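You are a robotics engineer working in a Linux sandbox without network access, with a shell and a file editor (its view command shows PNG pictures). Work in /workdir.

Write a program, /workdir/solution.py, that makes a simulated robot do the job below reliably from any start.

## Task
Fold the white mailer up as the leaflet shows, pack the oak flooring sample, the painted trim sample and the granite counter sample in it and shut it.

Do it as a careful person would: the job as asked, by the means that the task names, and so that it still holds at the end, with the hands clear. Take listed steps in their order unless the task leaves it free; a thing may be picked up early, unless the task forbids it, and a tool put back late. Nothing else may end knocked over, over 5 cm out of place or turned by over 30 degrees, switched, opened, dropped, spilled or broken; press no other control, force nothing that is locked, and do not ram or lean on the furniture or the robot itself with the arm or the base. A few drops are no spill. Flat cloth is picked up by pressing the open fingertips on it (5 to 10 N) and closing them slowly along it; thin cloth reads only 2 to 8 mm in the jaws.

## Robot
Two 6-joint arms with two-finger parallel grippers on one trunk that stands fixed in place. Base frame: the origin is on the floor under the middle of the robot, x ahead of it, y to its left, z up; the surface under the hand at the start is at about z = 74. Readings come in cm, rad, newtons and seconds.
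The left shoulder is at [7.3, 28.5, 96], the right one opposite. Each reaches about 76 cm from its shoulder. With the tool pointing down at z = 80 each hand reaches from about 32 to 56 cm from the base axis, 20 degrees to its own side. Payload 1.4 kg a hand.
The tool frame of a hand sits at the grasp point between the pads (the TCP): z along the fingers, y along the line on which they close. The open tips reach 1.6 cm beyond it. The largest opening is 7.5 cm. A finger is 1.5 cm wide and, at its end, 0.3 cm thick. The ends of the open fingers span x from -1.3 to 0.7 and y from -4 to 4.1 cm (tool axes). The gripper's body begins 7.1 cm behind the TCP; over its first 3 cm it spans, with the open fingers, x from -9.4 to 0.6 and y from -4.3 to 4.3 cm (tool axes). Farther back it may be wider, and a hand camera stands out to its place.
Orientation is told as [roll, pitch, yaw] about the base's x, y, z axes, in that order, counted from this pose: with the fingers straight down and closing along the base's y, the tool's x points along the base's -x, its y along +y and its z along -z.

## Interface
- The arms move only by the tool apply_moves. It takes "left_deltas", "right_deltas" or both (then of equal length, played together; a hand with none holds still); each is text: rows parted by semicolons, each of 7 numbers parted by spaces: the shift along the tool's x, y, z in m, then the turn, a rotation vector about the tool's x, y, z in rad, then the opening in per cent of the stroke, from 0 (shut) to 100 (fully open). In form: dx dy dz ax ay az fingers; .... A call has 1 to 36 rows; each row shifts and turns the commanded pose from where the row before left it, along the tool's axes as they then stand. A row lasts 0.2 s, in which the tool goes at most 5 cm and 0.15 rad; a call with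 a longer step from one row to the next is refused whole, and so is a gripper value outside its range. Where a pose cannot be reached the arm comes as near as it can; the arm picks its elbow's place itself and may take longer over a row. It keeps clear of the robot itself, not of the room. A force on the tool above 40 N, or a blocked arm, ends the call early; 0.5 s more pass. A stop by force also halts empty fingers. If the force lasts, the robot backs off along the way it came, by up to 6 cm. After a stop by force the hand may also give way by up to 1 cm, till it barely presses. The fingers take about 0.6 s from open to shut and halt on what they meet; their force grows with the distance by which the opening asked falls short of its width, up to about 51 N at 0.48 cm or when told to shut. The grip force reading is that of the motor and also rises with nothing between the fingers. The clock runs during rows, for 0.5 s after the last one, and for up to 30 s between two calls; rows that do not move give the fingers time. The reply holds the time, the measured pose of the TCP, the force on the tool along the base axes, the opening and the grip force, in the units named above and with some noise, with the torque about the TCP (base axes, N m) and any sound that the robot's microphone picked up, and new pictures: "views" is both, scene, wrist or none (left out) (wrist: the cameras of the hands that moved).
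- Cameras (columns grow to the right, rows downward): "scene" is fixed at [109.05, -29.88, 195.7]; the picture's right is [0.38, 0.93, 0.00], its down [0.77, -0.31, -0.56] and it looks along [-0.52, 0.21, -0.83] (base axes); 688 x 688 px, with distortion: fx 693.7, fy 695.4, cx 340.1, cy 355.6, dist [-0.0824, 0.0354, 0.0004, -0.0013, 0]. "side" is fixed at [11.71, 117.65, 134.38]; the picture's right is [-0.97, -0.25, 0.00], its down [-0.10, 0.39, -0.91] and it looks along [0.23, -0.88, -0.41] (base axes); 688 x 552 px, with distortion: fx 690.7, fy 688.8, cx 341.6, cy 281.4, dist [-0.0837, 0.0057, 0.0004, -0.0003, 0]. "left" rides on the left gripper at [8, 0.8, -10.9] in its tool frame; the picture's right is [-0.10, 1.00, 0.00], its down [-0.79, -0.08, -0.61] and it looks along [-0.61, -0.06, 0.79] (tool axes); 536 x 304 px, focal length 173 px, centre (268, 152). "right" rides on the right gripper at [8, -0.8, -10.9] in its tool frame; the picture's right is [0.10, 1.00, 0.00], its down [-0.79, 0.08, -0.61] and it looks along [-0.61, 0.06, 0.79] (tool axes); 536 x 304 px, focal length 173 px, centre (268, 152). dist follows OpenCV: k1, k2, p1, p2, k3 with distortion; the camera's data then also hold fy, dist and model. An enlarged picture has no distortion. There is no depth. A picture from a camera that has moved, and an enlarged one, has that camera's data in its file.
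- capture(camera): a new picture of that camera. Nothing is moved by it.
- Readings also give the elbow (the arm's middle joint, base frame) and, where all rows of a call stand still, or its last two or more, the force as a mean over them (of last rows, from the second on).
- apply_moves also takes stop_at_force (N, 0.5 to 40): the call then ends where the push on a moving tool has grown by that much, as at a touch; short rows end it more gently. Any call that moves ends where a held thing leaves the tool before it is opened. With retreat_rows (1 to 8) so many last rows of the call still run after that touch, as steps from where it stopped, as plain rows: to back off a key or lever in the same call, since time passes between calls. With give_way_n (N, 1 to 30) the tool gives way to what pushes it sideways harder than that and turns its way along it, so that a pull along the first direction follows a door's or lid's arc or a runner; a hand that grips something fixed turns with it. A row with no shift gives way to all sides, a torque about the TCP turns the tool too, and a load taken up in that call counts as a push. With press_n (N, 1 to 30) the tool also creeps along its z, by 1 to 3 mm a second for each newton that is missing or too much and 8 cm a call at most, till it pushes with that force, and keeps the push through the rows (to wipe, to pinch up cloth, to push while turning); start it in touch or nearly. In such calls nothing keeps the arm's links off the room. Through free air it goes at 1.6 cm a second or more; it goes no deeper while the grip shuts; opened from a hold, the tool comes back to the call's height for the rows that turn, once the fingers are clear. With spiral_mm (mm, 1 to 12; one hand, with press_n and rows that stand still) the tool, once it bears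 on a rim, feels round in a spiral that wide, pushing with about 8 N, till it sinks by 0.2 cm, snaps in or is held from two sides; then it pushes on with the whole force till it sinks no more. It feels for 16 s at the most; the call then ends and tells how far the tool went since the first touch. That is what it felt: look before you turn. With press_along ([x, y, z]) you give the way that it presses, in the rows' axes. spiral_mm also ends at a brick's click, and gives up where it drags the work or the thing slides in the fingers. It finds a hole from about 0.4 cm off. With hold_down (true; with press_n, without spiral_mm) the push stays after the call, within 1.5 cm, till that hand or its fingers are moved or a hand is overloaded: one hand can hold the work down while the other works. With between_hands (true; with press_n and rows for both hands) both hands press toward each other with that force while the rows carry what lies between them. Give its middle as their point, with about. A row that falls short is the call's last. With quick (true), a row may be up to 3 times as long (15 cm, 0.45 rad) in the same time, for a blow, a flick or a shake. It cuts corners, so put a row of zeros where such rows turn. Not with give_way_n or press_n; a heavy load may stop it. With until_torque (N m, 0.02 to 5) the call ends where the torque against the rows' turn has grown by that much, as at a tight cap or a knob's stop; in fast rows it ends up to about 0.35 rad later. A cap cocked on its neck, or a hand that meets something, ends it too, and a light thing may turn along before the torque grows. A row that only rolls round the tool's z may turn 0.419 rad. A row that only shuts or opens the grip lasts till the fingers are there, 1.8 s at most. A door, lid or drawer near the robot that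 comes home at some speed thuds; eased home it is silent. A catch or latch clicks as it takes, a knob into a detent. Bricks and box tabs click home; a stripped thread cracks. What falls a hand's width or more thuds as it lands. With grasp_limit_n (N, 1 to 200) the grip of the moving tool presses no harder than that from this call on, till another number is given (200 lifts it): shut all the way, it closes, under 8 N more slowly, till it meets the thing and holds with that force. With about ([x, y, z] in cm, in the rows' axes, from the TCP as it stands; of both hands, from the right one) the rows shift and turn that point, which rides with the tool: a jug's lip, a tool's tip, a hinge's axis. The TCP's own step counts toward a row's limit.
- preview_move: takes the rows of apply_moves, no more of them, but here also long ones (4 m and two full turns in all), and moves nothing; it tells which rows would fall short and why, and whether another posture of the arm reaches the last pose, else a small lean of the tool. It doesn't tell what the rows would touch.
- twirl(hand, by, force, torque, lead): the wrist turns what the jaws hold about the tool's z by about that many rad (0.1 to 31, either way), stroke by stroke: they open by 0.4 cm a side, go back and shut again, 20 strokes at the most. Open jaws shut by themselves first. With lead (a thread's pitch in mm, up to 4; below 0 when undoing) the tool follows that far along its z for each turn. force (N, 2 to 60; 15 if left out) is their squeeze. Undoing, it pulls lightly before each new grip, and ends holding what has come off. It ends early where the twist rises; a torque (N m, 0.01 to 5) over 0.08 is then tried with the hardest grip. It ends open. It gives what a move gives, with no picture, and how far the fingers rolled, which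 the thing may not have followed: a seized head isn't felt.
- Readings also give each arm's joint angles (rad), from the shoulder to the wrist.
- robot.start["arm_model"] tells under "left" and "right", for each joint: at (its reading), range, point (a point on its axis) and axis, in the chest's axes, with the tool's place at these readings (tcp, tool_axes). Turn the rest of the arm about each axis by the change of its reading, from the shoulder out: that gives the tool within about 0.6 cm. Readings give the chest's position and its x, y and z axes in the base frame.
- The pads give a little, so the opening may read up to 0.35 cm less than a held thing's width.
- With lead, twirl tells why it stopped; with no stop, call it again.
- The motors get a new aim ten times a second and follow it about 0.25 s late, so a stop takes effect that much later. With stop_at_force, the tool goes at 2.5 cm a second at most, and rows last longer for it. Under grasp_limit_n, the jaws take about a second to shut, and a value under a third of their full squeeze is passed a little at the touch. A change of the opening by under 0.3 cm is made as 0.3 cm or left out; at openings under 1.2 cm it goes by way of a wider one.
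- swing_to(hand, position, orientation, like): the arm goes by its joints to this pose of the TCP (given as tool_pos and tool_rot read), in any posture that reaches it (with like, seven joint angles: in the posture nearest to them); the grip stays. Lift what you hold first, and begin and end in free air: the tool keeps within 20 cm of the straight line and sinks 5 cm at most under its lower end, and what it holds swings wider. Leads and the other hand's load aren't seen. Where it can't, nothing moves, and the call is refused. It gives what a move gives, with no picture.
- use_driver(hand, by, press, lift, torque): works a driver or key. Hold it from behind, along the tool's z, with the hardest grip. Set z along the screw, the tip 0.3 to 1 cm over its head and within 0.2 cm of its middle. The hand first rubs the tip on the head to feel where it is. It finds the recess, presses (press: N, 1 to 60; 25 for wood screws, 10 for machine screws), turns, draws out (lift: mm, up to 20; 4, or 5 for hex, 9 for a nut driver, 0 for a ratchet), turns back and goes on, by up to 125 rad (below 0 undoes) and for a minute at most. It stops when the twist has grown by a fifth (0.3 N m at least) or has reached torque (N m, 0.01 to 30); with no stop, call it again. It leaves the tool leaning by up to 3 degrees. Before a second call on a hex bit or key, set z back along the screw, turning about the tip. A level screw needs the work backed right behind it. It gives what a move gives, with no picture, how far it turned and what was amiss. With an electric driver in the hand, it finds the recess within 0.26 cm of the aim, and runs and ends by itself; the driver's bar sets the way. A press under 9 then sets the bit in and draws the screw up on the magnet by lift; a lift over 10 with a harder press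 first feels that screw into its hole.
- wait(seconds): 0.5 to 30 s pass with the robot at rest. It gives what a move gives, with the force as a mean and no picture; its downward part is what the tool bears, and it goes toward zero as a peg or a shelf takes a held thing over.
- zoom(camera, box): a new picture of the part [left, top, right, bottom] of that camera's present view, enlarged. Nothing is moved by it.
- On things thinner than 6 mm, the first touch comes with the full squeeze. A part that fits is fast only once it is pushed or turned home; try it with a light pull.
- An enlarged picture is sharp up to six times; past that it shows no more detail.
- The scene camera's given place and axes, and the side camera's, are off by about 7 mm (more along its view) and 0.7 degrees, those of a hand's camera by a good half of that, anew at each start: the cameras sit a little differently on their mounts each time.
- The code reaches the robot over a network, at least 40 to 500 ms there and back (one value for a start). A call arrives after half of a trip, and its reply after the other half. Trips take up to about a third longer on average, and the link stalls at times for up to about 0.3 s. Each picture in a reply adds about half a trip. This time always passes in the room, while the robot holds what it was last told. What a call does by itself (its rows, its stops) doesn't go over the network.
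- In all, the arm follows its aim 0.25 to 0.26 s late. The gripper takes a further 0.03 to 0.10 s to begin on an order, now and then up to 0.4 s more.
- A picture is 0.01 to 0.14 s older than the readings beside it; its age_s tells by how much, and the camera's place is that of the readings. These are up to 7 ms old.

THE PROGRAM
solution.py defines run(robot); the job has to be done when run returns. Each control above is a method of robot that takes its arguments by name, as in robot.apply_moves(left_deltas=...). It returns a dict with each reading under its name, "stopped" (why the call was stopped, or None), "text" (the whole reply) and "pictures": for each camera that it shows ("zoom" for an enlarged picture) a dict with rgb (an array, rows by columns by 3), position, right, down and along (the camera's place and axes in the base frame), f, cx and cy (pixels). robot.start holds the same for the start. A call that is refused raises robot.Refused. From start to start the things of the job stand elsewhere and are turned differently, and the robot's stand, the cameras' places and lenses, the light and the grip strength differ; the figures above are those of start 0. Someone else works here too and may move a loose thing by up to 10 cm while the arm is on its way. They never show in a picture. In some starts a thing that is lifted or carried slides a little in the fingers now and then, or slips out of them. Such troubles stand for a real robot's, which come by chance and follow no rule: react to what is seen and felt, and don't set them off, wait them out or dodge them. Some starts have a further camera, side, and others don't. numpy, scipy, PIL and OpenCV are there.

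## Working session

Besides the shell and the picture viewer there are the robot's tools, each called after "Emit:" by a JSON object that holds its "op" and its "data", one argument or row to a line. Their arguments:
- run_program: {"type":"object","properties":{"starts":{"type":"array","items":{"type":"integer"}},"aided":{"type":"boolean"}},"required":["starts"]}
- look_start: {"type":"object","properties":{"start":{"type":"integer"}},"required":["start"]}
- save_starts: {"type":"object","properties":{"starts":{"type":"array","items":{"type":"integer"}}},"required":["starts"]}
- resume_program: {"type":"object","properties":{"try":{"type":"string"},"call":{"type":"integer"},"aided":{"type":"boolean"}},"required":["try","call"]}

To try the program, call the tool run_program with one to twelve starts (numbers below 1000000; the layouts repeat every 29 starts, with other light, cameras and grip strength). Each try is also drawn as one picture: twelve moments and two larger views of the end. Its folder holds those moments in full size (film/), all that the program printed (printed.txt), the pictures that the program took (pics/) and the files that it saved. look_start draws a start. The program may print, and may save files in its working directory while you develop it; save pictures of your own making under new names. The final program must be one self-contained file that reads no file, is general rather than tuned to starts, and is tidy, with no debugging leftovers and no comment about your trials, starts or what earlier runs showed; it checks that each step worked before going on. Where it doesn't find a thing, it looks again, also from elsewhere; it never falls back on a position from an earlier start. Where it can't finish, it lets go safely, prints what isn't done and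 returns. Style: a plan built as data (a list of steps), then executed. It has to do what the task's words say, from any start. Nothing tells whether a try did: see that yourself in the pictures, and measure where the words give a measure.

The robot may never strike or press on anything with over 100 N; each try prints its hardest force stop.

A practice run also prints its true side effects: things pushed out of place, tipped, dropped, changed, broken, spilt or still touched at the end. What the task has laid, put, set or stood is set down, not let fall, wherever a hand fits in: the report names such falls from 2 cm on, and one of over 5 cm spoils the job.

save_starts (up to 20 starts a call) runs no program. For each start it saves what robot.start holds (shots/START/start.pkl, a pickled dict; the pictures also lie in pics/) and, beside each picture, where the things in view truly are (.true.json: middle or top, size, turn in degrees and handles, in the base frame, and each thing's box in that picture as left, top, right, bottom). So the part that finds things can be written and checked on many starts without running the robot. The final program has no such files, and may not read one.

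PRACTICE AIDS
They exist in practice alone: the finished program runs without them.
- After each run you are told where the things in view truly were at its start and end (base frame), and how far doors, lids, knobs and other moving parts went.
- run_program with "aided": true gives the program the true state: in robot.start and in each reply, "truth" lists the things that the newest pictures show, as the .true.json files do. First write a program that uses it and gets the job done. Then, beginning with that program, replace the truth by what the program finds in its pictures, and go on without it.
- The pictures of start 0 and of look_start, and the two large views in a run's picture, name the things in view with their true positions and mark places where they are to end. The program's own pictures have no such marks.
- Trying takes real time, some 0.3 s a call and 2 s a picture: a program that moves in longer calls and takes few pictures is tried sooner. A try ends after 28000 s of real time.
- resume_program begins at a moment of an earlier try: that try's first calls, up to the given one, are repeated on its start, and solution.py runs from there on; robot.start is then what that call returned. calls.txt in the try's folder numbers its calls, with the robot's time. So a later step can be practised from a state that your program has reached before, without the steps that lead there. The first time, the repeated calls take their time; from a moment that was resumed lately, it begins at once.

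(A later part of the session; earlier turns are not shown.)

```bash
cd /workdir/dev; cat src/40_hands.py src/60_plan.py
```

```text
# ---------------------------------------------------------------- moves in the mailer's frame

def tool(heading=0, lean=0, bank=0):
    """A turn of the left tool: about the vertical, then fingers forward, then fingers toward its right."""
    return about(Z, heading) @ about(Y, -lean) @ about(X, -bank) @ DOWN


def moved(key, start, end):
    """The key as it lies once the mailer has gone from one place to another."""
    turn = about(Z, end[2] - start[2])
    return key._replace(position=vec(*end[:2], 0) + turn @ (key.position - vec(*start[:2], 0)), turn=turn @ key.turn)


def apart(place, other):
    return np.linalg.norm((place - other) * (1, 1, 0.25))


BEAM_CORE = np.vstack([corners(x, y, (85, 88.5, 92)) for x, y in (
    (13, np.arange(-38, 39, 1.5)), (np.arange(-2, 13, 1.5), (-38, 38)), (14, (-39.5, 39.5)))])
HAND_BOXES = np.array([((-2.5, -1, -0.4), (0.6, 1, 1.6)), ((-5, -1.5, -2.5), (0.6, 1.5, -0.4)),
                       ((-9.4, -2.1, -5.6), (0.6, 2.1, -3.5)), ((-9.4, -4.3, -7.8), (0.6, 4.3, -5.6)),
                       ((-8, -3.2, -27), (-1.2, 3.2, -7.8)), ((-2, -1.8, -13), (9.8, 1.8, -10.6))])


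def clearance(key, points):
    """How near the hand at a key comes to any of the points."""
    local = ((points - key.position) @ key.turn)[:, None]
    low, high = (HAND_BOXES[:, end] + way * key.gap / 2 * np.outer(np.arange(6) < 3, Y) for end, way in ((0, -1), (1, 1)))
    return np.linalg.norm(np.maximum(0, np.maximum(low - local, local - high)), axis=2).min(initial=99)


BASE = np.zeros(3)
LOOKOUTS = (((35, 36, 25), 0, 10), ((30, 14, 24), 0, 0), ((26, 42, 24), 30, 0), ((22, 47, 22), 55, 0),
            ((13, 50, 22), 78, -4), ((36, 22, 26), 0, 22))
LETTING_GO = {"front wall": (3, (0, 3, 6)), "back ear": (3, (-1, 0, 6)), "side": (3, (-2, 0, 8)),
              "lid": (3, (0, 11, 3)), "wing": (5, (0, 11, 2))}


class Hands:
    """The moves that the steps are made of."""

    def __init__(self, robot):
        self.rig = Rig(robot)
        self.arms, self.eyes = self.rig.arms, Eyes(self.rig)
        self.holds, self.attempt = {}, 0

    def frame(self, side, place=None):
        """The matrix and origin that take the mailer's frame, mirrored for the right side, to the base."""
        x, y, heading = self.eyes.place if place is None else place
        return about(Z, heading) @ np.diag([1, side, 1]), vec(x, y, TABLE)

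    def key(self, side, at, turn, gap=0, finger=0, push=(0, 0, 0), pace=3, place=None):
        """The key with the fingertips' middle (or the pad of finger +1 or -1) at a point."""
        axes, origin = self.frame(side, place)
        position = origin + axes @ (vec(*at) - turn @ (FINGERTIP + finger * gap / 2 * Y))
        return Key(position, axes @ turn @ np.diag([1, side, 1]), gap, axes @ vec(*push), pace)

    def tip(self, side, finger=0):
        """Where the fingertips have got to."""
        arm, (axes, origin) = self.arms[side], self.frame(side)
        position, turn = arm.pose()
        return axes.T @ (position + turn @ (FINGERTIP + side * finger * arm.gap / 2 * Y) - origin)

    def ease(self, side, *keys):
        """The least room that the keys leave to the joints' limits and the robot's beam; below 0 where there is none."""
        return min(min(10 * self.arms[side].solve(key.position, key.turn)[1] - 0.7, clearance(key, BEAM_CORE) - 4.3) for key in keys)

    def reaching(self, side, turn, *points):
        """The turn, leant forward as far as the arm needs to get the fingertips to the points."""
        turns = [about(Y, -lean) @ turn for lean in range(0, 43, 3)]
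        return max(turns, key=lambda leant: min(1, self.ease(side, *(self.key(side, point, leant) for point in points))))

    def expect(self, side, **creases):
        for name, (angle, spread) in creases.items():
            self.eyes.expect(sided(side, name.replace("_", " ")), angle, spread)

    def look(self, side=None, **creases):
        """Looks, with the creases just worked at about (angle, spread). A mailer that is held can't have gone astray."""
        self.expect(side, **creases)
        require(self.eyes.look() or self.holds, "the mailer is not to be seen")

    def move(self, side, *keys, **options):
        self.rig.move({side: keys}, **options)

    def route(self, side, key, height):
        """Keys that go up to the height, swing over and come down to the key."""
        arm = self.arms[side]
        start, end = (k._replace(position=vec(*k.position[:2], max(k.position[2], TABLE + height + 1.6)),
                                 push=np.zeros(3), pace=4) for k in (arm.key, key))
        return [arm.key._replace(push=np.zeros(3))] * 2 * bool(arm.key.push.any()) + [start] + arm.swing(start, end) + [key]

    def travel(self, keys, height=9):
        """Brings the hands to keys in free air."""
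        self.release(*keys)
        paths = {side: self.route(side, key, height) for side, key in keys.items()}
        if len(paths) == 2:
            shifts = [key.position[1] - self.arms[side].key.position[1] for side, key in keys.items()]
            behind = RIGHT if sum(shifts) > 0 else LEFT
            paths[behind] = [self.arms[behind].key] * int(min(6, abs(sum(shifts)) / 4)) + paths[behind]
        self.rig.move(paths)
        for side in keys:
            self.rig.settle(side)

    def reach(self, keys, height=9):
        """Travels to keys by the mailer and looks; follows it if it has been moved meanwhile."""
        before = self.eyes.place
        self.travel(keys, height)
        self.look()
        if apart(before, self.eyes.place) > 2:
            self.travel({side: moved(key, before, self.eyes.place) for side, key in keys.items()}, height)
            self.look()

    def rest_key(self, side):
        x, y, _ = self.eyes.place
        return self.key(side, (-11, 37, 16), tool(-10, 10), FULL_GAP, place=(max(x, 38), y, 0))

    def rest(self, height):
        self.travel({side: self.rest_key(side) for side in SIDES}, height)

    def survey(self, *names):
        """Looks over the table from one place after another for the mailer and these samples; gives those not found."""
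        self.eyes.tables = []
        for number, (at, heading, lean) in enumerate(LOOKOUTS):
            self.travel({side: self.key(side, at, tool(heading, lean), FULL_GAP, place=BASE) for side in SIDES})
            missing = [] if self.eyes.survey() else ["mailer"]
            if number:
                missing += [name for name in names if not self.eyes.find(name, self.eyes.tables, vec(20, 0), 72)]
                if not missing:
                    break
        return missing

    def locate(self, *names):
        missing = self.survey(*names)
        require(not missing, "no sight of the " + " and the ".join(missing))

    def let_go(self, side, gap, away):
        """Eases off where the hand stands, opens it and takes it away."""
        arm = self.arms[side]
        key = Key(*arm.pose(), arm.key.gap, np.zeros(3), 3, arm.key.lever)
        self.move(side, key, key._replace(gap=gap), key._replace(gap=gap), key._replace(gap=gap, position=key.position + away))

    def release(self, *sides):
        for side in sides:
            if side in self.holds:
                gap, away = LETTING_GO[self.holds.pop(side)]
                self.let_go(side, gap, self.frame(side)[0] @ away)

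    def holding(self, side, part):
        return self.holds.get(side) == part and self.arms[side].gap > 0.12

    def note_hold(self, side, part, least, most):
        require(least < self.arms[side].gap < most, "the %s is not in the jaws" % part)
        self.holds[side] = part

    def carry(self, sides, place):
        """Takes the mailer to a place with the hands that grip it."""
        start = self.eyes.place
        self.rig.move({side: [moved(self.arms[side].key, start, on)._replace(push=-3 * Z, pace=1.2)
                              for on in np.linspace(start, place, 5)[1:]] for side in sides})
        self.eyes.expect_at(place)
        self.look()

    def press_keys(self, side, at, turn, force):
        """The keys above a point of the flat card, on it and pressing on it."""
        return (self.key(side, (*at, 2.5), turn), self.key(side, (*at, CARD), turn, pace=0.8),
                self.key(side, (*at, CARD), turn, push=-force * Z))

    def arrive(self, side, key, height=9, hold=((4, 6), tool(-10, 5, 15), 20)):
        """Brings one hand to a key in free air, and the other down on the blank's floor unless it is there already."""
        at, turn, force = hold
        hold = at, self.reaching(-side, turn, (*at, 4)), force
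        other, (above, _, pressing) = self.arms[-side].key, self.press_keys(-side, *hold)
        if other.push.any() and np.linalg.norm(other.position - pressing.position) < 1.2:
            self.reach({side: key}, height)
        else:
            before = self.eyes.place
            self.reach({side: key, -side: above}, height)
            require(apart(before, self.eyes.place) < 2.5, "the blank has been moved")
            self.move(-side, *self.press_keys(-side, *hold)[1:])

    def lift_edge(self, side, hinge, width, end):
        """Presses a pad against a side flap's edge and swings it up to an angle, while the other hand holds the blank.

        A short first stroke leaves the edge a little off the table, where the pad gets a sure purchase on it.
        """
        def key(at, **more):
            return self.key(side, at + 0.5 * turn[0, 2] * Z, turn, 5.5, 1, **more)

        def preload():
            return [key(edge, push=-share * press * Y - 3.5 * Z, pace=0.8) for share in (0, 0.5, 1)]

        def swung(angle, load=1):
            ray, onward = vec(0, cos(angle), sin(angle)), vec(0, -sin(angle), cos(angle))
            push = np.interp(angle, (0, 10), (-1, 1.5)) * onward - np.interp(angle, (20, 60), (press, 3)) * ray
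            return key(edge - width * Y + np.interp(angle, (70, 105), (width, width - 1)) * ray, push=load * push, pace=5)

        edge, press, away = vec(*hinge, 0) + width * Y, 7.5, vec(0, 1.5 - width, 14)
        turn = self.reaching(side, tool(0, 0, (11, 8, 14, 11, 6, 17)[self.attempt % 6]), vec(hinge[0], hinge[1] - 2.5, 8))
        self.arrive(side, key(edge + 1.4 * Y + 2.6 * Z))
        self.move(side, key(edge + 1.4 * Y - 0.2 * Z, pace=1.4), key(edge + 1.4 * Y, push=-3 * Z), *preload())
        edge = self.tip(side, 1) - max(0, (self.tip(side, 1) - edge)[1] - 0.3) * Y
        self.move(side, *map(swung, (0, 5, 10, 16, 22)), swung(22, 0), key(edge + Y + Z), key(edge + Y),
                  key(edge + Y, push=-3 * Z), *preload(), *map(swung, (0, 7, 16, *range(32, end - 6, 14), *[end] * 4)),
                  swung(end, 0), key(edge + away, pace=2))

    def crease(self, side, hinge, flat, normal, radius, turn, start, end, dwell, force, overlap=0):
        """Keys that push a flap round its hinge with the shut fingers, keep it there and let it come back.

        While the flap is too low for the tips to get under it, its edge lies `overlap` up the fingers.
        """
        def key(angle, push, pace=1.4):
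            ray, onward = cos(angle) * flat + sin(angle) * normal, cos(angle) * normal - sin(angle) * flat
            at = hinge + radius * ray - 0.6 * onward
            if overlap and turn[:, 2] @ onward < 0:
                at = at + overlap * (ray + turn[:, 2])
            return self.key(side, at, turn, push=push * onward, pace=pace)

        keys = [key(angle, force) for angle in np.linspace(start, end, 2 + int((end - start) / 20))]
        return keys + keys[-1:] * round(dwell / 0.2) + [key(end - 20, 0), key(end - 40, 0)]


# ---------------------------------------------------------------- the plan

Step = namedtuple("Step", "what action arguments tries", defaults=[(), 4])

PLAN = [
    Step("find the mailer and the samples", Job.choose_places, tries=2),
    Step("make room for the folding", Job.make_room, tries=6),
    Step("lay out the blank", Job.lay_out_blank, (1,)),
    Step("crease the left back ear", Job.fold_back_ear, (LEFT,), 8),
    Step("crease the left inner wall", Job.lift_inner_wall, (LEFT,), 8),
    Step("crease the right back ear", Job.fold_back_ear, (RIGHT,), 8),
    Step("crease the right inner wall", Job.lift_inner_wall, (RIGHT,), 8),
    Step("stand the front wall up", Job.stand_front_wall, tries=6),
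    Step("fold the right front ear in", Job.fold_front_ear, (RIGHT,)),
    Step("fold the left front ear in", Job.fold_front_ear, (LEFT,)),
    Step("raise the back wall", Job.raise_back_wall),
    Step("roll the left side over and lock it", Job.lock_side, (LEFT,)),
    Step("roll the right side over and lock it", Job.lock_side, (RIGHT,)),
    Step("stand the box free", Job.place_box, (1,)),
    *(Step("pack the " + name, Job.pack, (name,), 6) for name in SAMPLES),
    Step("fold the tuck", Job.fold_tuck),
    Step("fold the wings", Job.fold_wings),
    Step("shut the lid", Job.shut_lid),
]


def perform(job, step, troubles):
    """Tries a step till its check holds; gives what was last amiss, or None."""
    for job.attempt in range(step.tries):
        try:
            if job.attempt:
                job.back_off()
            return step.action(job, *step.arguments)
        except troubles as trouble:
            amiss = str(trouble)
    return amiss


def run(robot):
    job, troubles = Job(robot), (Trouble, robot.Refused)
    for number, step in enumerate(PLAN):
        amiss = perform(job, step, troubles)
        if amiss:
            perform(job, Step("let go", Job.back_off, (True,), 2), troubles)
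            print("Could not %s: %s. Not done: %s." % (step.what, amiss, "; ".join(left.what for left in PLAN[number:])))
            return
    print("The mailer is folded, packed and shut.")
```

```bash
cd /workdir/dev; sed -n 1,300p src/50_steps.py
```

```text
# ---------------------------------------------------------------- the steps

HANDLE = 56


class Job(Tidier):
    """Each step goes on from the state that it finds, and ends by checking its result."""

    def __init__(self, robot):
        super().__init__(robot)
        self.locked = set()

    def lay_out_blank(self, slack=2.5):
        """Has the flat blank at the place for the folding, with room round it."""
        if self.attempt > 1:
            self.locate(*SAMPLES)
            self.make_room()
        for go in range(7):
            if apart(self.eyes.place, self.work) < (1 + go / 8 if go else slack):
                return
            self.slide_blank()
        raise Trouble("the blank does not follow the fingers")

    def slide_blank(self):
        """Drags the blank by a fingertip on each side."""
        def path(side, at, turn):
            return [self.key(side, (*at, CARD), turn, push=-8 * Z, pace=2, place=place) for place in places]

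        def stance(side):
            stances = [((along, 13), tool(heading, lean)) for along in (0, 4, -4) for heading, lean in 
                       ((-65, 10), (-90, 10), (-40, 25), (-20, 40))]
            return max(stances, key=lambda choice: min(1, self.ease(side, *path(side, *choice)[::len(places) - 1])))

        count = 3 + int(apart(self.eyes.place, self.work) / 1.2)
        places = way(self.eyes.place, self.work, count)
        stances = {side: stance(side) for side in SIDES}
        self.reach({side: self.press_keys(side, *stances[side], 8)[0] for side in SIDES})
        places, paths = way(self.eyes.place, self.work, count), {}
        for side in SIDES:
            keys = path(side, *stances[side])
            pulled = [key._replace(push=key.push + 6.5 * unit(key.position - last.position + 1e-6)) for last, key in zip(keys, keys[1:])]
            eased = keys[-1]._replace(push=np.zeros(3))
            paths[side] = [*self.press_keys(side, *stances[side], 8)[1:], *pulled, pulled[-1], eased, eased,
                           eased._replace(position=eased.position + 5 * Z)]
        self.rig.move(paths)
        self.eyes.expect_at(0.25 * places[0] + 0.75 * self.work)
        self.look()

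    def fold_back_ear(self, side):
        """Lifts a back ear and lays it over, so that it comes to rest upright."""
        self.lay_out_blank()
        if self.eyes.angle("back ear", side) < 26:
            self.lift_edge(side, (8.4 - 0.5 * (self.attempt % 3), 9), 4.85, 90)
            self.look(side, back_ear=(35, 22))
            require(self.eyes.angle("back ear", side) > 26, "the ear stays down")
        hinge = vec(8.4, 9, 0.15)
        turn = self.reaching(side, tool(0, 12, 25), hinge - 4 * Y, hinge + 8 * Z)
        self.arrive(side, self.key(side, hinge + (0, 6, 6), turn), 7)
        self.move(side, self.key(side, hinge + (0, 6, 1), turn, pace=2),
                  *self.crease(side, hinge, Y, Z, 3.6, turn, 30, 172, 1.6, 2, 1.2), self.key(side, hinge + (0, 0, 8), turn))
        self.look(side, back_ear=(78, 22))
        require(self.eyes.angle("back ear", side) > 72, "the ear springs back")

    def lift_inner_wall(self, side):
        if self.eyes.inner_rise(side) < 25:
            self.lay_out_blank()
            self.lift_edge(side, (0, 16.9), 6.9, 102)
            self.look(side, wall_top=(18, 8), inner_wall=(23, 20))
            require(self.eyes.inner_rise(side) > 25, "the inner wall stays down")

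    def flap_key(self, side, angle, along, gap, pitch=0, slide=0, **more):
        """The key with the jaws on an inner wall that stands at an angle, with the floor tipped about its front crease."""
        tip, hinge = about(Y, -pitch), vec(-5.4, 0, 0.15)
        at = vec(2, 16.9 + along * cos(angle), 0.4 + along * sin(angle))
        return self.key(side, hinge + tip @ (at - hinge) + slide * X, tip @ tool(0, 0, 90 - angle), gap, **more)

    def take_inner_wall(self, side):
        def by_edge(beyond, **more):
            return self.key(side, edge - beyond * turn[:, 2], turn, 4.5, **more)

        rise, turn = max(self.eyes.inner_rise(side), 33), tool(0, 0, 90 - HANDLE)
        edge = vec(2, 16.9 + 6.9 * cos(rise), 0.3 + 6.9 * sin(rise))
        self.arrive(side, by_edge(3), 11)
        self.move(side, by_edge(-1.6, pace=1.6), self.flap_key(side, HANDLE, 3.2, 4.5, pace=1),
                  *[self.flap_key(side, HANDLE, 2.4, 0)] * 3, self.flap_key(side, HANDLE, 2.4, 0, push=-2 * Z), grasp_limit_n=60)
        require(self.arms[side].gap > 0.12, "the inner wall is not in the jaws")

    def crease_front_wall(self):
        """Tips the floor forward by a side flap, so that the table bends the front wall."""
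        side = SIDES[self.attempt % 4 < 2]
        self.lift_inner_wall(side)
        self.lay_out_blank()
        self.take_inner_wall(side)
        self.travel({-side: self.rest_key(-side)})
        most = 49.4 - placed((0, 18.5 * side), self.eyes.place)[0]
        keys = [self.flap_key(side, HANDLE, 2.4, 0, pitch, min(most, 3 * sin(2 * pitch) + 33 * (1 - cos(pitch))), push=-3 * Z, pace=1.8)
                for pitch in np.linspace(0, 72, 13)]
        ending = [self.flap_key(side, 42, along, gap, 0, 0.7) for along, gap in ((2.4, 0), (2.4, 3), (2.4, 3), (9.5, 3))]
        self.move(side, *keys, *keys[-1:] * 7, *keys[::-1], *ending)
        self.eyes.expect_at(self.eyes.place + (0.7, 0, 0))
        self.look(side, front_wall=(27, 14), wall_top=(12, 8), inner_wall=(28, 13))
        require(self.eyes.angle("front wall") > 20, "the front wall stays down")

    def wall_key(self, side, height, gap, **more):
        """The key with the jaws over the front wall's top edge, which leans out a little to let the inner walls pass."""
        return self.key(side, (-5.5, 5.3, height), about(Y, -1) @ tool(-90, 41), gap, **more)

    def stand_front_wall(self):
        """Bends the front wall well past upright with the near finger's pad, so that it stays standing."""
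        def key(angle, shift=(0, 0, 0), force=3, pace=1.4):
            ray, onward = vec(-cos(angle), 0, sin(angle)), vec(sin(angle), 0, cos(angle))
            at = vec(-5.4, 5, 0.15) + (7.06 * ray - 2 * Z if angle < 90 else 5.06 * ray) - 0.15 * onward + shift
            return self.key(LEFT, at, turn, np.interp(angle, (45, 110), (7, 3.2)), -1,
                            push=force * (onward - np.interp(angle, (40, 70), (1, 0)) * ray), pace=pace)

        if self.eyes.angle("front wall") < 20:
            self.crease_front_wall()
        self.lay_out_blank()
        start, turn = max(self.eyes.angle("front wall"), 27), self.reaching(LEFT, tool(-90, 30), (1.5, 5, 3))
        self.arrive(LEFT, key(start, (-1.3, 0, 6), 0, 3), 10, ((4.2, 4), tool(-10, 5, 24), 21))
        self.move(LEFT, key(start, (-1.3, 0, 0), 0, 2), key(start, force=0), *map(key, np.linspace(start, 145, 8)), *[key(145)] * 3)
        on_ears = self.tip(LEFT, -1)[2]
        for force in range(14, 32, 2):
            self.move(LEFT, *[key(145)._replace(push=force * self.frame(LEFT)[0] @ vec(0.3, 0, -0.95))] * 3)
            if on_ears - self.tip(LEFT, -1)[2] > 1.1:
                break
        self.rig.wait(4)
        self.move(LEFT, key(145), key(145), key(130, force=0), key(100, force=0), self.wall_key(LEFT, 5.4, 5, pace=1.5))
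        for side in SIDES:
            self.expect(side, front_ear=(-32, 18))
        self.look(front_wall=(88, 20))
        require(self.eyes.angle("front wall") > 86 - 3 * self.attempt, "the front wall springs back")

    def hold_front_wall(self, side):
        if self.holding(side, "front wall"):
            return
        if np.linalg.norm(self.arms[side].key.position - self.wall_key(side, 5.4, 5).position) > 1.5:
            self.reach({side: self.wall_key(side, 10, 5)})
        self.move(side, self.wall_key(side, 5.4, 5, pace=2), *[self.wall_key(side, 5.4, 0)] * 2,
                  self.wall_key(side, 5.4, 0, push=-7 * Z), grasp_limit_n=40)
        self.note_hold(side, "front wall", 0.12, 0.6)
        self.expect(side, front_wall=(89, 3))

    def fold_front_ear(self, side):
        self.hold_front_wall(-side)
        turn, hinge = tool(-90, 46, 8), vec(-5.7, 9, 4.2)
        start = min(-42, self.eyes.angle("front ear", side))
        behind = hinge + about(Z, -start) @ vec(-2.3, 3.4, 0)
        self.reach({side: self.key(side, behind + 6 * Z, turn)})
        self.move(side, self.key(side, behind, turn, pace=2),
                  *self.crease(side, hinge, Y, X, 3.4, turn, start, 160, 2.0, 1.5), self.key(side, hinge + (3, 3, 6), turn))
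        self.look(side, front_ear=(80, 25))
        require(self.eyes.angle("front ear", side) > 72, "the ear springs back")

    def ear_grip(self):
        return vec(5.4, 9, 0.15) + about(Y, -self.eyes.angle("back wall")) @ vec(4.2, 0, 2.3)

    def take_back_ear(self, side):
        def key(gap, back=0, **more):
            return self.key(side, self.ear_grip() - back * turn[:, 2], turn, gap, **more)

        turn = self.reaching(side, tool(0, 5), self.ear_grip() + 2 * Z)
        self.reach({side: key(4, 5)})
        self.move(side, key(4, 4), key(4, pace=1.5), key(0), key(0), grasp_limit_n=60)
        self.note_hold(side, "back ear", 0.12, 0.6)

    def swing_back_wall(self, side, goal):
        """Turns the back wall to an angle by the ear in the jaws."""
        def key(angle):
            turn = about(-axes[:, 1] * side, angle - wall)
            return Key(hinge + turn @ (held.position - hinge), turn @ held.turn, 0, -(3 + angle / 20) * Z, 1)

        wall, held, (axes, origin) = self.eyes.angle("back wall"), self.arms[side].key, self.frame(side)
        hinge = origin + axes @ vec(5.4, 0, 0.15)
        self.move(side, *map(key, np.linspace(wall, goal, 2 + int(abs(goal - wall) / 7))))
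        self.look(back_wall=(goal, 5))

    def raise_back_wall(self):
        """Takes the back wall up hand over hand by its ears, and leaves the right hand holding it.

        It is held a little short of upright, which keeps the lid's wing out of the rising side's way.
        """
        def held(side):
            return self.holding(side, "back ear")

        if not (held(LEFT) or held(RIGHT)):
            first = LEFT if self.ease(LEFT, self.key(LEFT, self.ear_grip(), tool(0, 17))) > 2 else RIGHT
            self.hold_front_wall(-first)
            self.take_back_ear(first)
            self.swing_back_wall(first, 48)
        if not held(RIGHT) or -self.arms[RIGHT].key.turn[2, 2] < cos(self.eyes.angle("back wall") - 12):
            if not held(LEFT):
                self.take_back_ear(LEFT)
            self.take_back_ear(RIGHT)
            self.carry(SIDES, self.bench + 1.5 * X)
        if LEFT in self.holds:
            self.release(LEFT)
            self.move(LEFT, self.scoop_key(LEFT, 24, 12, 10, 48, pace=4))
        if abs(self.eyes.angle("back wall") - 86.5) > 3:
            self.swing_back_wall(RIGHT, 86)
        require(self.holding(RIGHT, "back ear") and abs(self.eyes.angle("back wall") - 86.5) < 4, "the back wall is not up")

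    def true_front_wall(self):
        """Sets a front wall that leans in upright again; an inner wall would land on its edge."""
        if self.eyes.angle("outer wall", LEFT) > 18:
            self.reach({LEFT: self.ridge_key(LEFT, 16, FULL_GAP)}, 18)
            self.move(LEFT, *(self.key(LEFT, (1.5, y, z), tool(0, 42), FULL_GAP, pace=2)
                              for y, z in ((9, 10), (16, 9), (22, 6), (28, 4), (28, 11))))
            self.look(LEFT, outer_wall=(10, 15))
        self.hold_front_wall(LEFT)
        self.release(LEFT)

    def scoop_key(self, side, y, z, lean, bank, gap=0, pace=1.2, **more):
        """The key with the inner finger's tip at a point of the side's cross-section."""
        return self.key(side, (0.8, y, z), about(X, -bank) @ tool(0, lean), gap, -1, pace=pace, **more)

    def raise_side(self, side):
        """Lifts the outer wall by the foot of the inner one, gets under it and pushes it upright."""
        def by_foot(angle):
            ray = vec(0, cos(angle), sin(angle))
            return self.scoop_key(side, *(vec(0, 9.33, 0.15) + 8.1 * ray)[1:], 10, 48, push=-3 * ray)

        if self.eyes.angle("outer wall", side) < 18:
            edge = 16.9 + 6.9 * cos(max(25, self.eyes.inner_rise(side)))
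            self.reach({side: self.scoop_key(side, edge + 2.5, 3.5, 10, 48)}, 10)
            self.move(side, self.scoop_key(side, edge + 1, 0.9, 10, 48), self.scoop_key(side, 18.6, 0.8, 10, 48),
                      *map(by_foot, (5, 15, 25, 35, 45, 55, 65, 65)),
                      self.scoop_key(side, 17.5, 5.5, 10, 48), self.scoop_key(side, 18, 1.3, 10, 50))
            self.look(side, outer_wall=(22, 13))
            require(self.eyes.angle("outer wall", side) > 12, "the side wall stays down")
        else:
            self.reach({side: self.scoop_key(side, 22, 3.5, 10, 48)}, 18)
            self.move(side, self.scoop_key(side, 18, 1.3, 10, 50))
        before = self.eyes.place
        self.move(side, *(self.scoop_key(side, *point) for point in (
            (15.2, 1, 10, 52), (14.7, 3.7, 16, 56), (13.6, 6.8, 24, 64, 3), (11.8, 10, 34, 64, 6.4),
            (8.8, 10.9, 42, 58, 7), (6, 10, 42, 50, 6.4))))
        self.look(side, outer_wall=(78, 25), wall_top=(self.eyes.angle("wall top", side) + 5, 8),
                  inner_wall=(self.eyes.angle("inner wall", side) + 15, 15))
        require(self.eyes.angle("outer wall", side) > 55 and apart(before, self.eyes.place) < 3, "the side wall has not come up")

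    def ridge_key(self, side, z, gap, force=0, **more):
        """The key with the jaws astride a rolled side and the palm toward its ridge."""
        return self.key(side, (1.5, 9, z), tool(0, 42), gap, push=-force * Z, **more)._replace(lever=vec(0.6, 0, -5.6))

    def seat_side(self, side):
        """Squeezes the inner wall over its slots and presses the ridge down in a light grip, till both tabs click home."""
        def press(gap, force, rows=1):
            return [self.ridge_key(side, 2.2, gap, force, pace=1)] * rows

        def home():
            return self.rig.clicks >= 2 * (len(self.locked) + 1)

        self.expect(side, outer_wall=(70, 20), wall_top=(45, 15), inner_wall=(85, 20))
        self.move(side, self.ridge_key(side, 3.2, 3, pace=1), *press(2.6, 4), grasp_limit_n=60)
        hardest = next((force for force in (27, 25, 23, 21) if self.rig.allows(side, *press(0, force + 1))), 19)
        for force, grip in ((4, 5), (12, 3), (0, 8), (18, 2), (8, 5), (15, 10)):
            self.move(side, *press(0, force, 7), grasp_limit_n=60)
            self.move(side, *press(0, force, 2), *press(0, hardest, 7), grasp_limit_n=grip)
            if not home():
                self.move(side, *press(1.4, hardest, 4))
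            if home():
                break
            self.move(side, *press(2.4, 19, 5), *press(2.4, 8), grasp_limit_n=60)
        require(home(), "the tabs do not click home")
        self.locked.add(side)
        self.move(side, *press(2, hardest, 4), *press(2, 12), *press(0, 12, 4), grasp_limit_n=25)
        self.note_hold(side, "side", 0.5, 1.5)

    def hold_side(self, side):
        if not self.holding(side, "side"):
            self.reach({side: self.ridge_key(side, 9, 3)}, 11)
            self.move(side, self.ridge_key(side, 3.5, 3, pace=1.5), *[self.ridge_key(side, 3.5, 0)] * 3,
                      self.ridge_key(side, 3.5, 0, 6), grasp_limit_n=25)
            self.note_hold(side, "side", 0.5, 1.5)

    def lock_side(self, side):
        """Rolls a side over both ears and locks it, while the other hand holds the mailer."""
        if side in self.locked:
            return
        if -side in self.locked:
            self.hold_side(-side)
        else:
            self.raise_back_wall()
            if self.eyes.angle("front wall") > 92 - 1.5 * self.attempt:
                self.true_front_wall()
        if apart(self.eyes.place, self.bench) > 4:
            self.carry((-side,), self.bench + X)
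        self.raise_side(side)
        if not self.locked:
            self.swing_back_wall(RIGHT, self.eyes.angle("back wall") + 3.7)
        self.move(side, *(self.scoop_key(side, y, z, 42, bank, gap) for y, z, bank, gap in (
            (4.8, 8.3, 34, 5.8), (4.4, 6.3, 16, 5.4), (5.2, 4.6, 5, 4.4))))
        self.expect(side, outer_wall=(70, 20), wall_top=(45, 15), inner_wall=(25, 20))
        require(self.tip(side, -1)[2] < 6.8, "the inner wall does not go down between the walls")
        self.look(side, outer_wall=(90, 5), wall_top=(27, 10), inner_wall=(100, 10))
        self.seat_side(side)
        self.look(side, outer_wall=(90, 2), wall_top=(87, 2), inner_wall=(93, 2), front_ear=(90, 2), back_ear=(90, 2))

    def place_box(self, slack=3):
```

```bash
cd /workdir/dev; sed -n 300,540p src/50_steps.py
```

```text
    def place_box(self, slack=3):
        """Has the open box standing free, where both hands reach it."""
        if apart(self.eyes.place, self.bench) > slack:
            if not self.holds:
                self.hold_side(self.side_of(self.eyes.place))
            self.carry(list(self.holds), self.bench)
        if self.holds:
            self.release(*SIDES)
            self.look()
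        require(min(self.eyes.angle("outer wall", side) for side in SIDES) > 75, "a side has come open")

    def lies_in_box(self, name):
        """Whether a sample that has left the jaws over the box is nowhere on the table."""
        return name in self.survey(name) or (np.abs(seen_from(self.eyes.place, self.eyes.samples[name])) < (6, 9)).all()

    def lay_in(self, name):
        grip = self.hover(name, PACKING_LEANS)
        if grip is None:
            self.shift(name, self.needed_room())
            raise Trouble("the %s lies awkwardly" % name)
        require(apart(self.eyes.place, self.bench) < 4, "the box has been moved")
        beside = grip._replace(place=vec(*placed((-1, 20 * grip.side), self.eyes.place), self.eyes.place[2]))
        self.grasp(name, grip)
        self.convey(name, grip.side, *self.skim(grip, beside))
        self.rig.settle(grip.side)
        self.look()
        require(apart(self.eyes.place, self.bench) < 4, "the box has been moved")
        above, inside = (grip._replace(place=self.eyes.place, bank=bank) for bank in (16, 8))
        beside, gap = beside._replace(bank=16), SAMPLES[name].width + 0.5
        self.convey(name, grip.side, self.grip_key(beside, 9, 0))
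        self.over_box = True
        self.convey(name, grip.side, self.grip_key(above, 9, 0), self.grip_key(above, 5, 0, pace=1.8))
        self.set_down(name, inside, CARD + THICKNESS * (len(SAMPLES) - len(self.eyes.samples)), gap)
        self.move(grip.side, self.grip_key(inside, 4.5, gap, pace=2), self.grip_key(above, 6.5, gap, pace=2),
                  self.grip_key(above, 9, gap), self.grip_key(beside, 9, gap))

    def pack(self, name):
        """Lays a sample in the box, on top of those that are there."""
        self.place_box()
        if not (self.over_box and self.lies_in_box(name)):
            self.over_box = False
            self.lay_in(name)
        self.over_box = False
        del self.eyes.samples[name]

    def on_lid(self, tilt, bend, beyond, y):
        """A point on the tuck, or for `beyond` below 0 on the lid, with the lid tilted forward from upright."""
        angle = tilt + bend * (beyond > 0)
        hinge = vec(5.4, y, 7.2)
        return hinge + 10.39 * vec(-sin(tilt), 0, cos(tilt)) + beyond * vec(-sin(angle), 0, cos(angle))

    def lid_tilt(self):
        return self.eyes.angle("back wall") + self.eyes.angle("lid") - 90

    def hold_lid(self, side):
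        """Clamps the lid's edge together with the flat wing beside it."""
        def clamp(tilt, y, gap, **more):
            return self.key(side, self.on_lid(tilt, 0, -6.3, y), about(Y, -tilt) @ tool(-89, 73), gap, **more)

        self.reach({side: clamp(self.lid_tilt(), 16, 5), -side: self.wing_key(-side, -15, 10, 1)}, 14)
        tilt = self.lid_tilt()
        self.move(side, clamp(tilt, 7.2, 5, pace=2), *[clamp(tilt, 7.2, 0)] * 3, clamp(0, 7.2, 0, push=-5 * Z), grasp_limit_n=200)
        self.note_hold(side, "lid", 0.12, 0.6)
        self.look(lid=(0, 4))

    def wing_key(self, side, angle, radius, gap, **more):
        """The key with the jaws' front finger at an angle round a wing's hinge."""
        turn, height = tool(np.interp(angle, (60, 140), (-78, -89)), 70), np.interp(angle, (100, 150), (12.2, 11.4))
        return self.key(side, (5.4 - radius * sin(angle), 8.2 + radius * cos(angle), height), turn, gap, -1, **more)

    def watch_key(self, side):
        """The key from which a hand's camera sees the standing lid's flaps."""
        return self.key(side, (-1, 17, 21), tool(-75, 62), 6)

    def sweep(self, side, key, goals, force):
        """Pushes a flap of the lid from angle to angle, harder while the finger lags; a hand that holds the lid pushes back."""
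        def braced(key):
            return held._replace(push=-key.push * (1, 1, 0.5), lever=held.turn.T @ (key.position - held.position))

        held, least, most, stage = self.arms[-side].key, 0.75 * force, 1.7 * force, 0
        for _ in range(len(goals) + 4):
            keys = [key(angle, force) for angle in (goals[stage] - 10, goals[stage])]
            self.rig.move({side: keys, **({-side: list(map(braced, keys))} if -side in self.holds else {})})
            lag = (keys[-1].position - self.arms[side].pose()[0]) @ unit(keys[-1].push)
            force, stage = np.clip(force + 1.3 * lag, least, most), stage + (lag < 1)
            if stage == len(goals):
                break
        return {-side: [held]}

    def pinch_wing(self, side):
        """Sweeps a wing forward with one finger and squeezes it against the lid."""
        def key(angle, force):
            radius, gap = np.interp(angle, (60, 130), (4.3, 3.5)), np.interp(angle, (10, 35, 60, 85, 110, 130), (0, 2, 5, 6, 6, 5))
            return self.wing_key(side, angle, radius, gap, push=force * vec(-cos(angle), -sin(angle), 0), pace=1.2)

        if self.holding(side, "wing"):
            return
        start = self.wing_key(side, -15, 10, 1)
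        if np.linalg.norm(self.arms[side].key.position - start.position) > 3:
            self.reach({side: start}, 14)
        behind = np.clip(self.eyes.angle("wing", side), -20, 0)
        self.move(side, self.wing_key(side, behind - 15, 8, 1), key(behind - 20, 0), key(5, 0))
        eased = self.sweep(side, key, (35, 65, 95, 125), 2.5)
        self.rig.move({side: [self.wing_key(side, 160, 3, 2.4, pace=1), *[self.wing_key(side, 174, 3, 0)] * 6], **eased}, grasp_limit_n=40)
        self.note_hold(side, "wing", 0.4, 1.5)
        self.expect(side, wing=(172, 3), lid=(0, 4))

    def fold_tuck(self):
        """Sweeps the tuck forward and down with one finger and squeezes it against the lid, which the right hand holds."""
        def key(bend, radius, force=0, gap=None, aside=0, pace=1.4):
            turn = tool(np.interp(bend, (70, 130), (-80, -89)), 70)
            gap = np.interp(bend, (20, 80), (2, 6.6)) if gap is None else gap
            at = self.eyes.point("lid", 22.85, aside + np.interp(bend, (100, 150), (3.6, 5.2))) + radius * vec(-sin(bend), 0, cos(bend))
            return self.key(LEFT, at, turn, gap, -1, push=force * vec(-cos(bend), 0, -sin(bend)), pace=pace)

        if not self.holding(RIGHT, "wing"):
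            self.place_box(6)
            if self.eyes.angle("wing", LEFT) < 45:
                self.hold_lid(LEFT)
            self.pinch_wing(RIGHT)
        self.release(LEFT)
        self.carry((RIGHT,), self.bench)
        start = self.lid_tilt() + self.eyes.angle("tuck")
        behind, gap = min(0, start) - 25, 2.4 - 0.5 * self.attempt
        self.reach({LEFT: key(behind, 5.2, aside=9, pace=3)}, 20)
        self.move(LEFT, key(behind, 5.2, pace=2), *(key(bend, np.interp(bend, (0, 90), (5.2, 3.5))) for bend in np.linspace(-5, start - 8, 3)))
        eased = self.sweep(LEFT, lambda bend, force: key(bend, np.interp(bend, (20, 90), (4.9, 3.5)), force),
                           [bend for bend in (25, 50, 75, 100, 125) if bend > min(start + 12, 110)], 6)
        self.rig.move({LEFT: [key(145, 3.4, 3, 3.4, pace=0.8), key(165, 3, 1, gap, pace=0.8), *[key(174, 2.8, 0, gap)] * 20], **eased},
                      grasp_limit_n=30)
        self.move(LEFT, key(150, 3.4, 0, 3.5), key(120, 4.4, 0, 6), key(80, 5, 0, 6), key(80, 5, 0, 6, 11, 3), self.watch_key(LEFT))
        self.look(tuck=(60, 25))
        require(self.eyes.angle("tuck") > 68 - 2 * self.attempt, "the tuck springs back")

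    def fold_wings(self):
        for side in (RIGHT, LEFT):
            self.pinch_wing(side)
        self.rig.wait(3)
        self.holds.clear()
        self.rig.move({side: [self.wing_key(side, 130, 3.4, 5, pace=1.5), self.wing_key(side, 90, 4, 6), self.wing_key(side, 30, 9, 6),
                              self.watch_key(side)] for side in SIDES})
        for side in SIDES:
            self.expect(side, wing=(100, 13))
        self.look()
        require(min(self.eyes.angle("wing", side) for side in SIDES) > 65, "a wing springs back")
        self.square_wings()

    def square_wings(self):
        """Draws the over-bent wings back by their free edges; the creases' friction leaves them where they are put."""
        def key(side, angle, back=0, pace=1):
            turn, edge = tool(-20, 70), vec(5.4 - 6.05 * sin(angle), 8.2 + 6.05 * cos(angle), 12.8)
            return self.key(side, edge - 0.75 * Y + (1.7 - back) * turn[:, 2], turn, pace=pace)

        aside = {side: self.key(side, (-3.5, 12, 15), tool(-45, 68)) for side in SIDES}
        self.rig.move({side: [aside[side], key(side, 114, 4.3, 2)] for side in SIDES})
        self.look()
        for goal in 3 * self.attempt + vec(94, 91, 88, 85):
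            bent = [side for side in SIDES if self.eyes.angle("wing", side) > 96]
            if bent:
                self.rig.move({side: [key(side, 114), *[key(side, goal, pace=0.6)] * 3, key(side, 114), key(side, 114, 4.3, 2)]
                               for side in bent})
                for side in bent:
                    self.expect(side, wing=(96, 5))
                self.look()
        self.rig.move({side: [aside[side], self.watch_key(side)] for side in SIDES})
        require(min(self.eyes.angle("wing", side) for side in SIDES) > 87, "a wing stands out too far")

    def lid_key(self, tilt, roll, lean, gap=FULL_GAP, **more):
        """The key with the back finger on the lid's outside."""
        turn = tool(-78, lean) @ about(Z, roll)
        return self.key(LEFT, self.on_lid(tilt, 0, -3.3, 5.3) + 0.15 * Z - 0.55 * turn[:, 0], turn, gap, 1, **more)

    def lower_lid(self):
        """Brings the lid down with one finger on its back, while the other steers the tuck in behind the front wall."""
        def straddle(tilt, bend, down=3.3, y=5.3, slack=0, **more):
            ends = self.on_lid(tilt, bend, -3.3, y), self.on_lid(tilt, bend, down, y)
            fingers, span = tool(-78, 70)[:, 2], ends[0] - ends[1]
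            span = span - Y * (span @ fingers) / fingers[1]
            turn = np.column_stack([cross(unit(span), fingers), unit(span), fingers])
            gap = min(FULL_GAP, np.linalg.norm(span) + 0.35 + slack)
            return self.key(LEFT, sum(ends) / 2 - (0.55 + slack / 2) * turn[:, 0], turn, gap, **more)

        beside = {LEFT: straddle(self.lid_tilt(), self.eyes.angle("tuck"), y=13, slack=2), RIGHT: self.wing_key(RIGHT, 30, 14, 6)}
        self.reach(beside, 9)
        tilt, bend = self.lid_tilt(), self.eyes.angle("tuck")
        self.move(LEFT, straddle(tilt, bend, slack=2, pace=2), straddle(tilt, bend))
        path = [(max(goal, tilt + goal / 8), *rest) for goal, *rest in (
            (12, 100), (24, 110), (36, 116), (46, 120, 3.2), (56, 122, 3), (64, 122, 2.7))]
        force, stages = 4.5 - max(0, tilt) / 15, [path[:2], path[2:4], path[4:]]
        for _ in range(6):
            keys = [straddle(*point, pace=1, push=force * vec(-0.25, 0, -1)) for point in stages[0]]
            self.move(LEFT, *keys)
            lag = self.arms[LEFT].pose()[0][2] - keys[-1].position[2]
            self.expect(LEFT, lid=(stages[0][-1][0], 7), tuck=(stages[0][-1][1], 10))
            self.eyes.look()
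            force = np.clip(force + 1.5 * lag, min(force, 2), 10)
            stages = stages[1:] if lag < 0.7 else [stages[0][-1:]] + stages[1:]
            if not stages:
                break
        down = dict(pace=0.8, push=-force * Z)
        self.move(LEFT, straddle(71, 114, 2.2, **down), self.lid_key(76, 10, 66, 5.5, **down),
                  self.lid_key(83, -5, 58, **down), self.lid_key(90, -10, 45, **down))

    def shut_lid(self):
        """Presses the lid home and lets it go slowly: only the tuck's friction holds it, and a jerk would throw it up."""
        if self.lid_tilt() < 62:
            self.lower_lid()
        else:
            self.reach({LEFT: self.lid_key(50, -10, 45)}, 14)
            self.move(LEFT, self.lid_key(90, -10, 45, pace=1))
        self.move(LEFT, *(self.lid_key(90, -10, 45, push=-force * Z) for force in (*[12] * 15, *np.linspace(12, 0, 18))),
                  self.lid_key(76, -10, 45, pace=0.08), self.key(LEFT, (-3, 8, 14), tool(-78, 45), FULL_GAP, pace=1.5))
        self.expect(LEFT, lid=(75, 22), tuck=(75, 22))
        self.rest(14)
        self.look()
        require(self.lid_tilt() > 82 and self.eyes.angle("tuck") > 72, "the lid springs up")

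    def back_off(self, give_up=False):
        """Takes the hands that hold nothing, or both, away from the work, and sees how things stand."""
        self.put_back()
        if give_up:
            self.release(*SIDES)
        for side, arm in self.arms.items():
            if not self.holding(side, self.holds.get(side, "nothing")):
                self.holds.pop(side, None)
                if arm.key.position[2] < TABLE + 22:
                    back, free = 4 * Z - 5 * arm.key.turn[:, 2], arm.key._replace(push=np.zeros(3))
                    ways = (away for away in (back, back * (0, 1, 1) + 2 * X, back / 2)
                            if self.rig.allows(side, free._replace(position=arm.pose()[0] + away)))
                    self.let_go(side, min(FULL_GAP, arm.gap + (0.8 if arm.gap > 4 else 2.5)), next(ways, np.zeros(3)))
        if not (give_up or self.eyes.look() or self.holds):
            self.locate()
```

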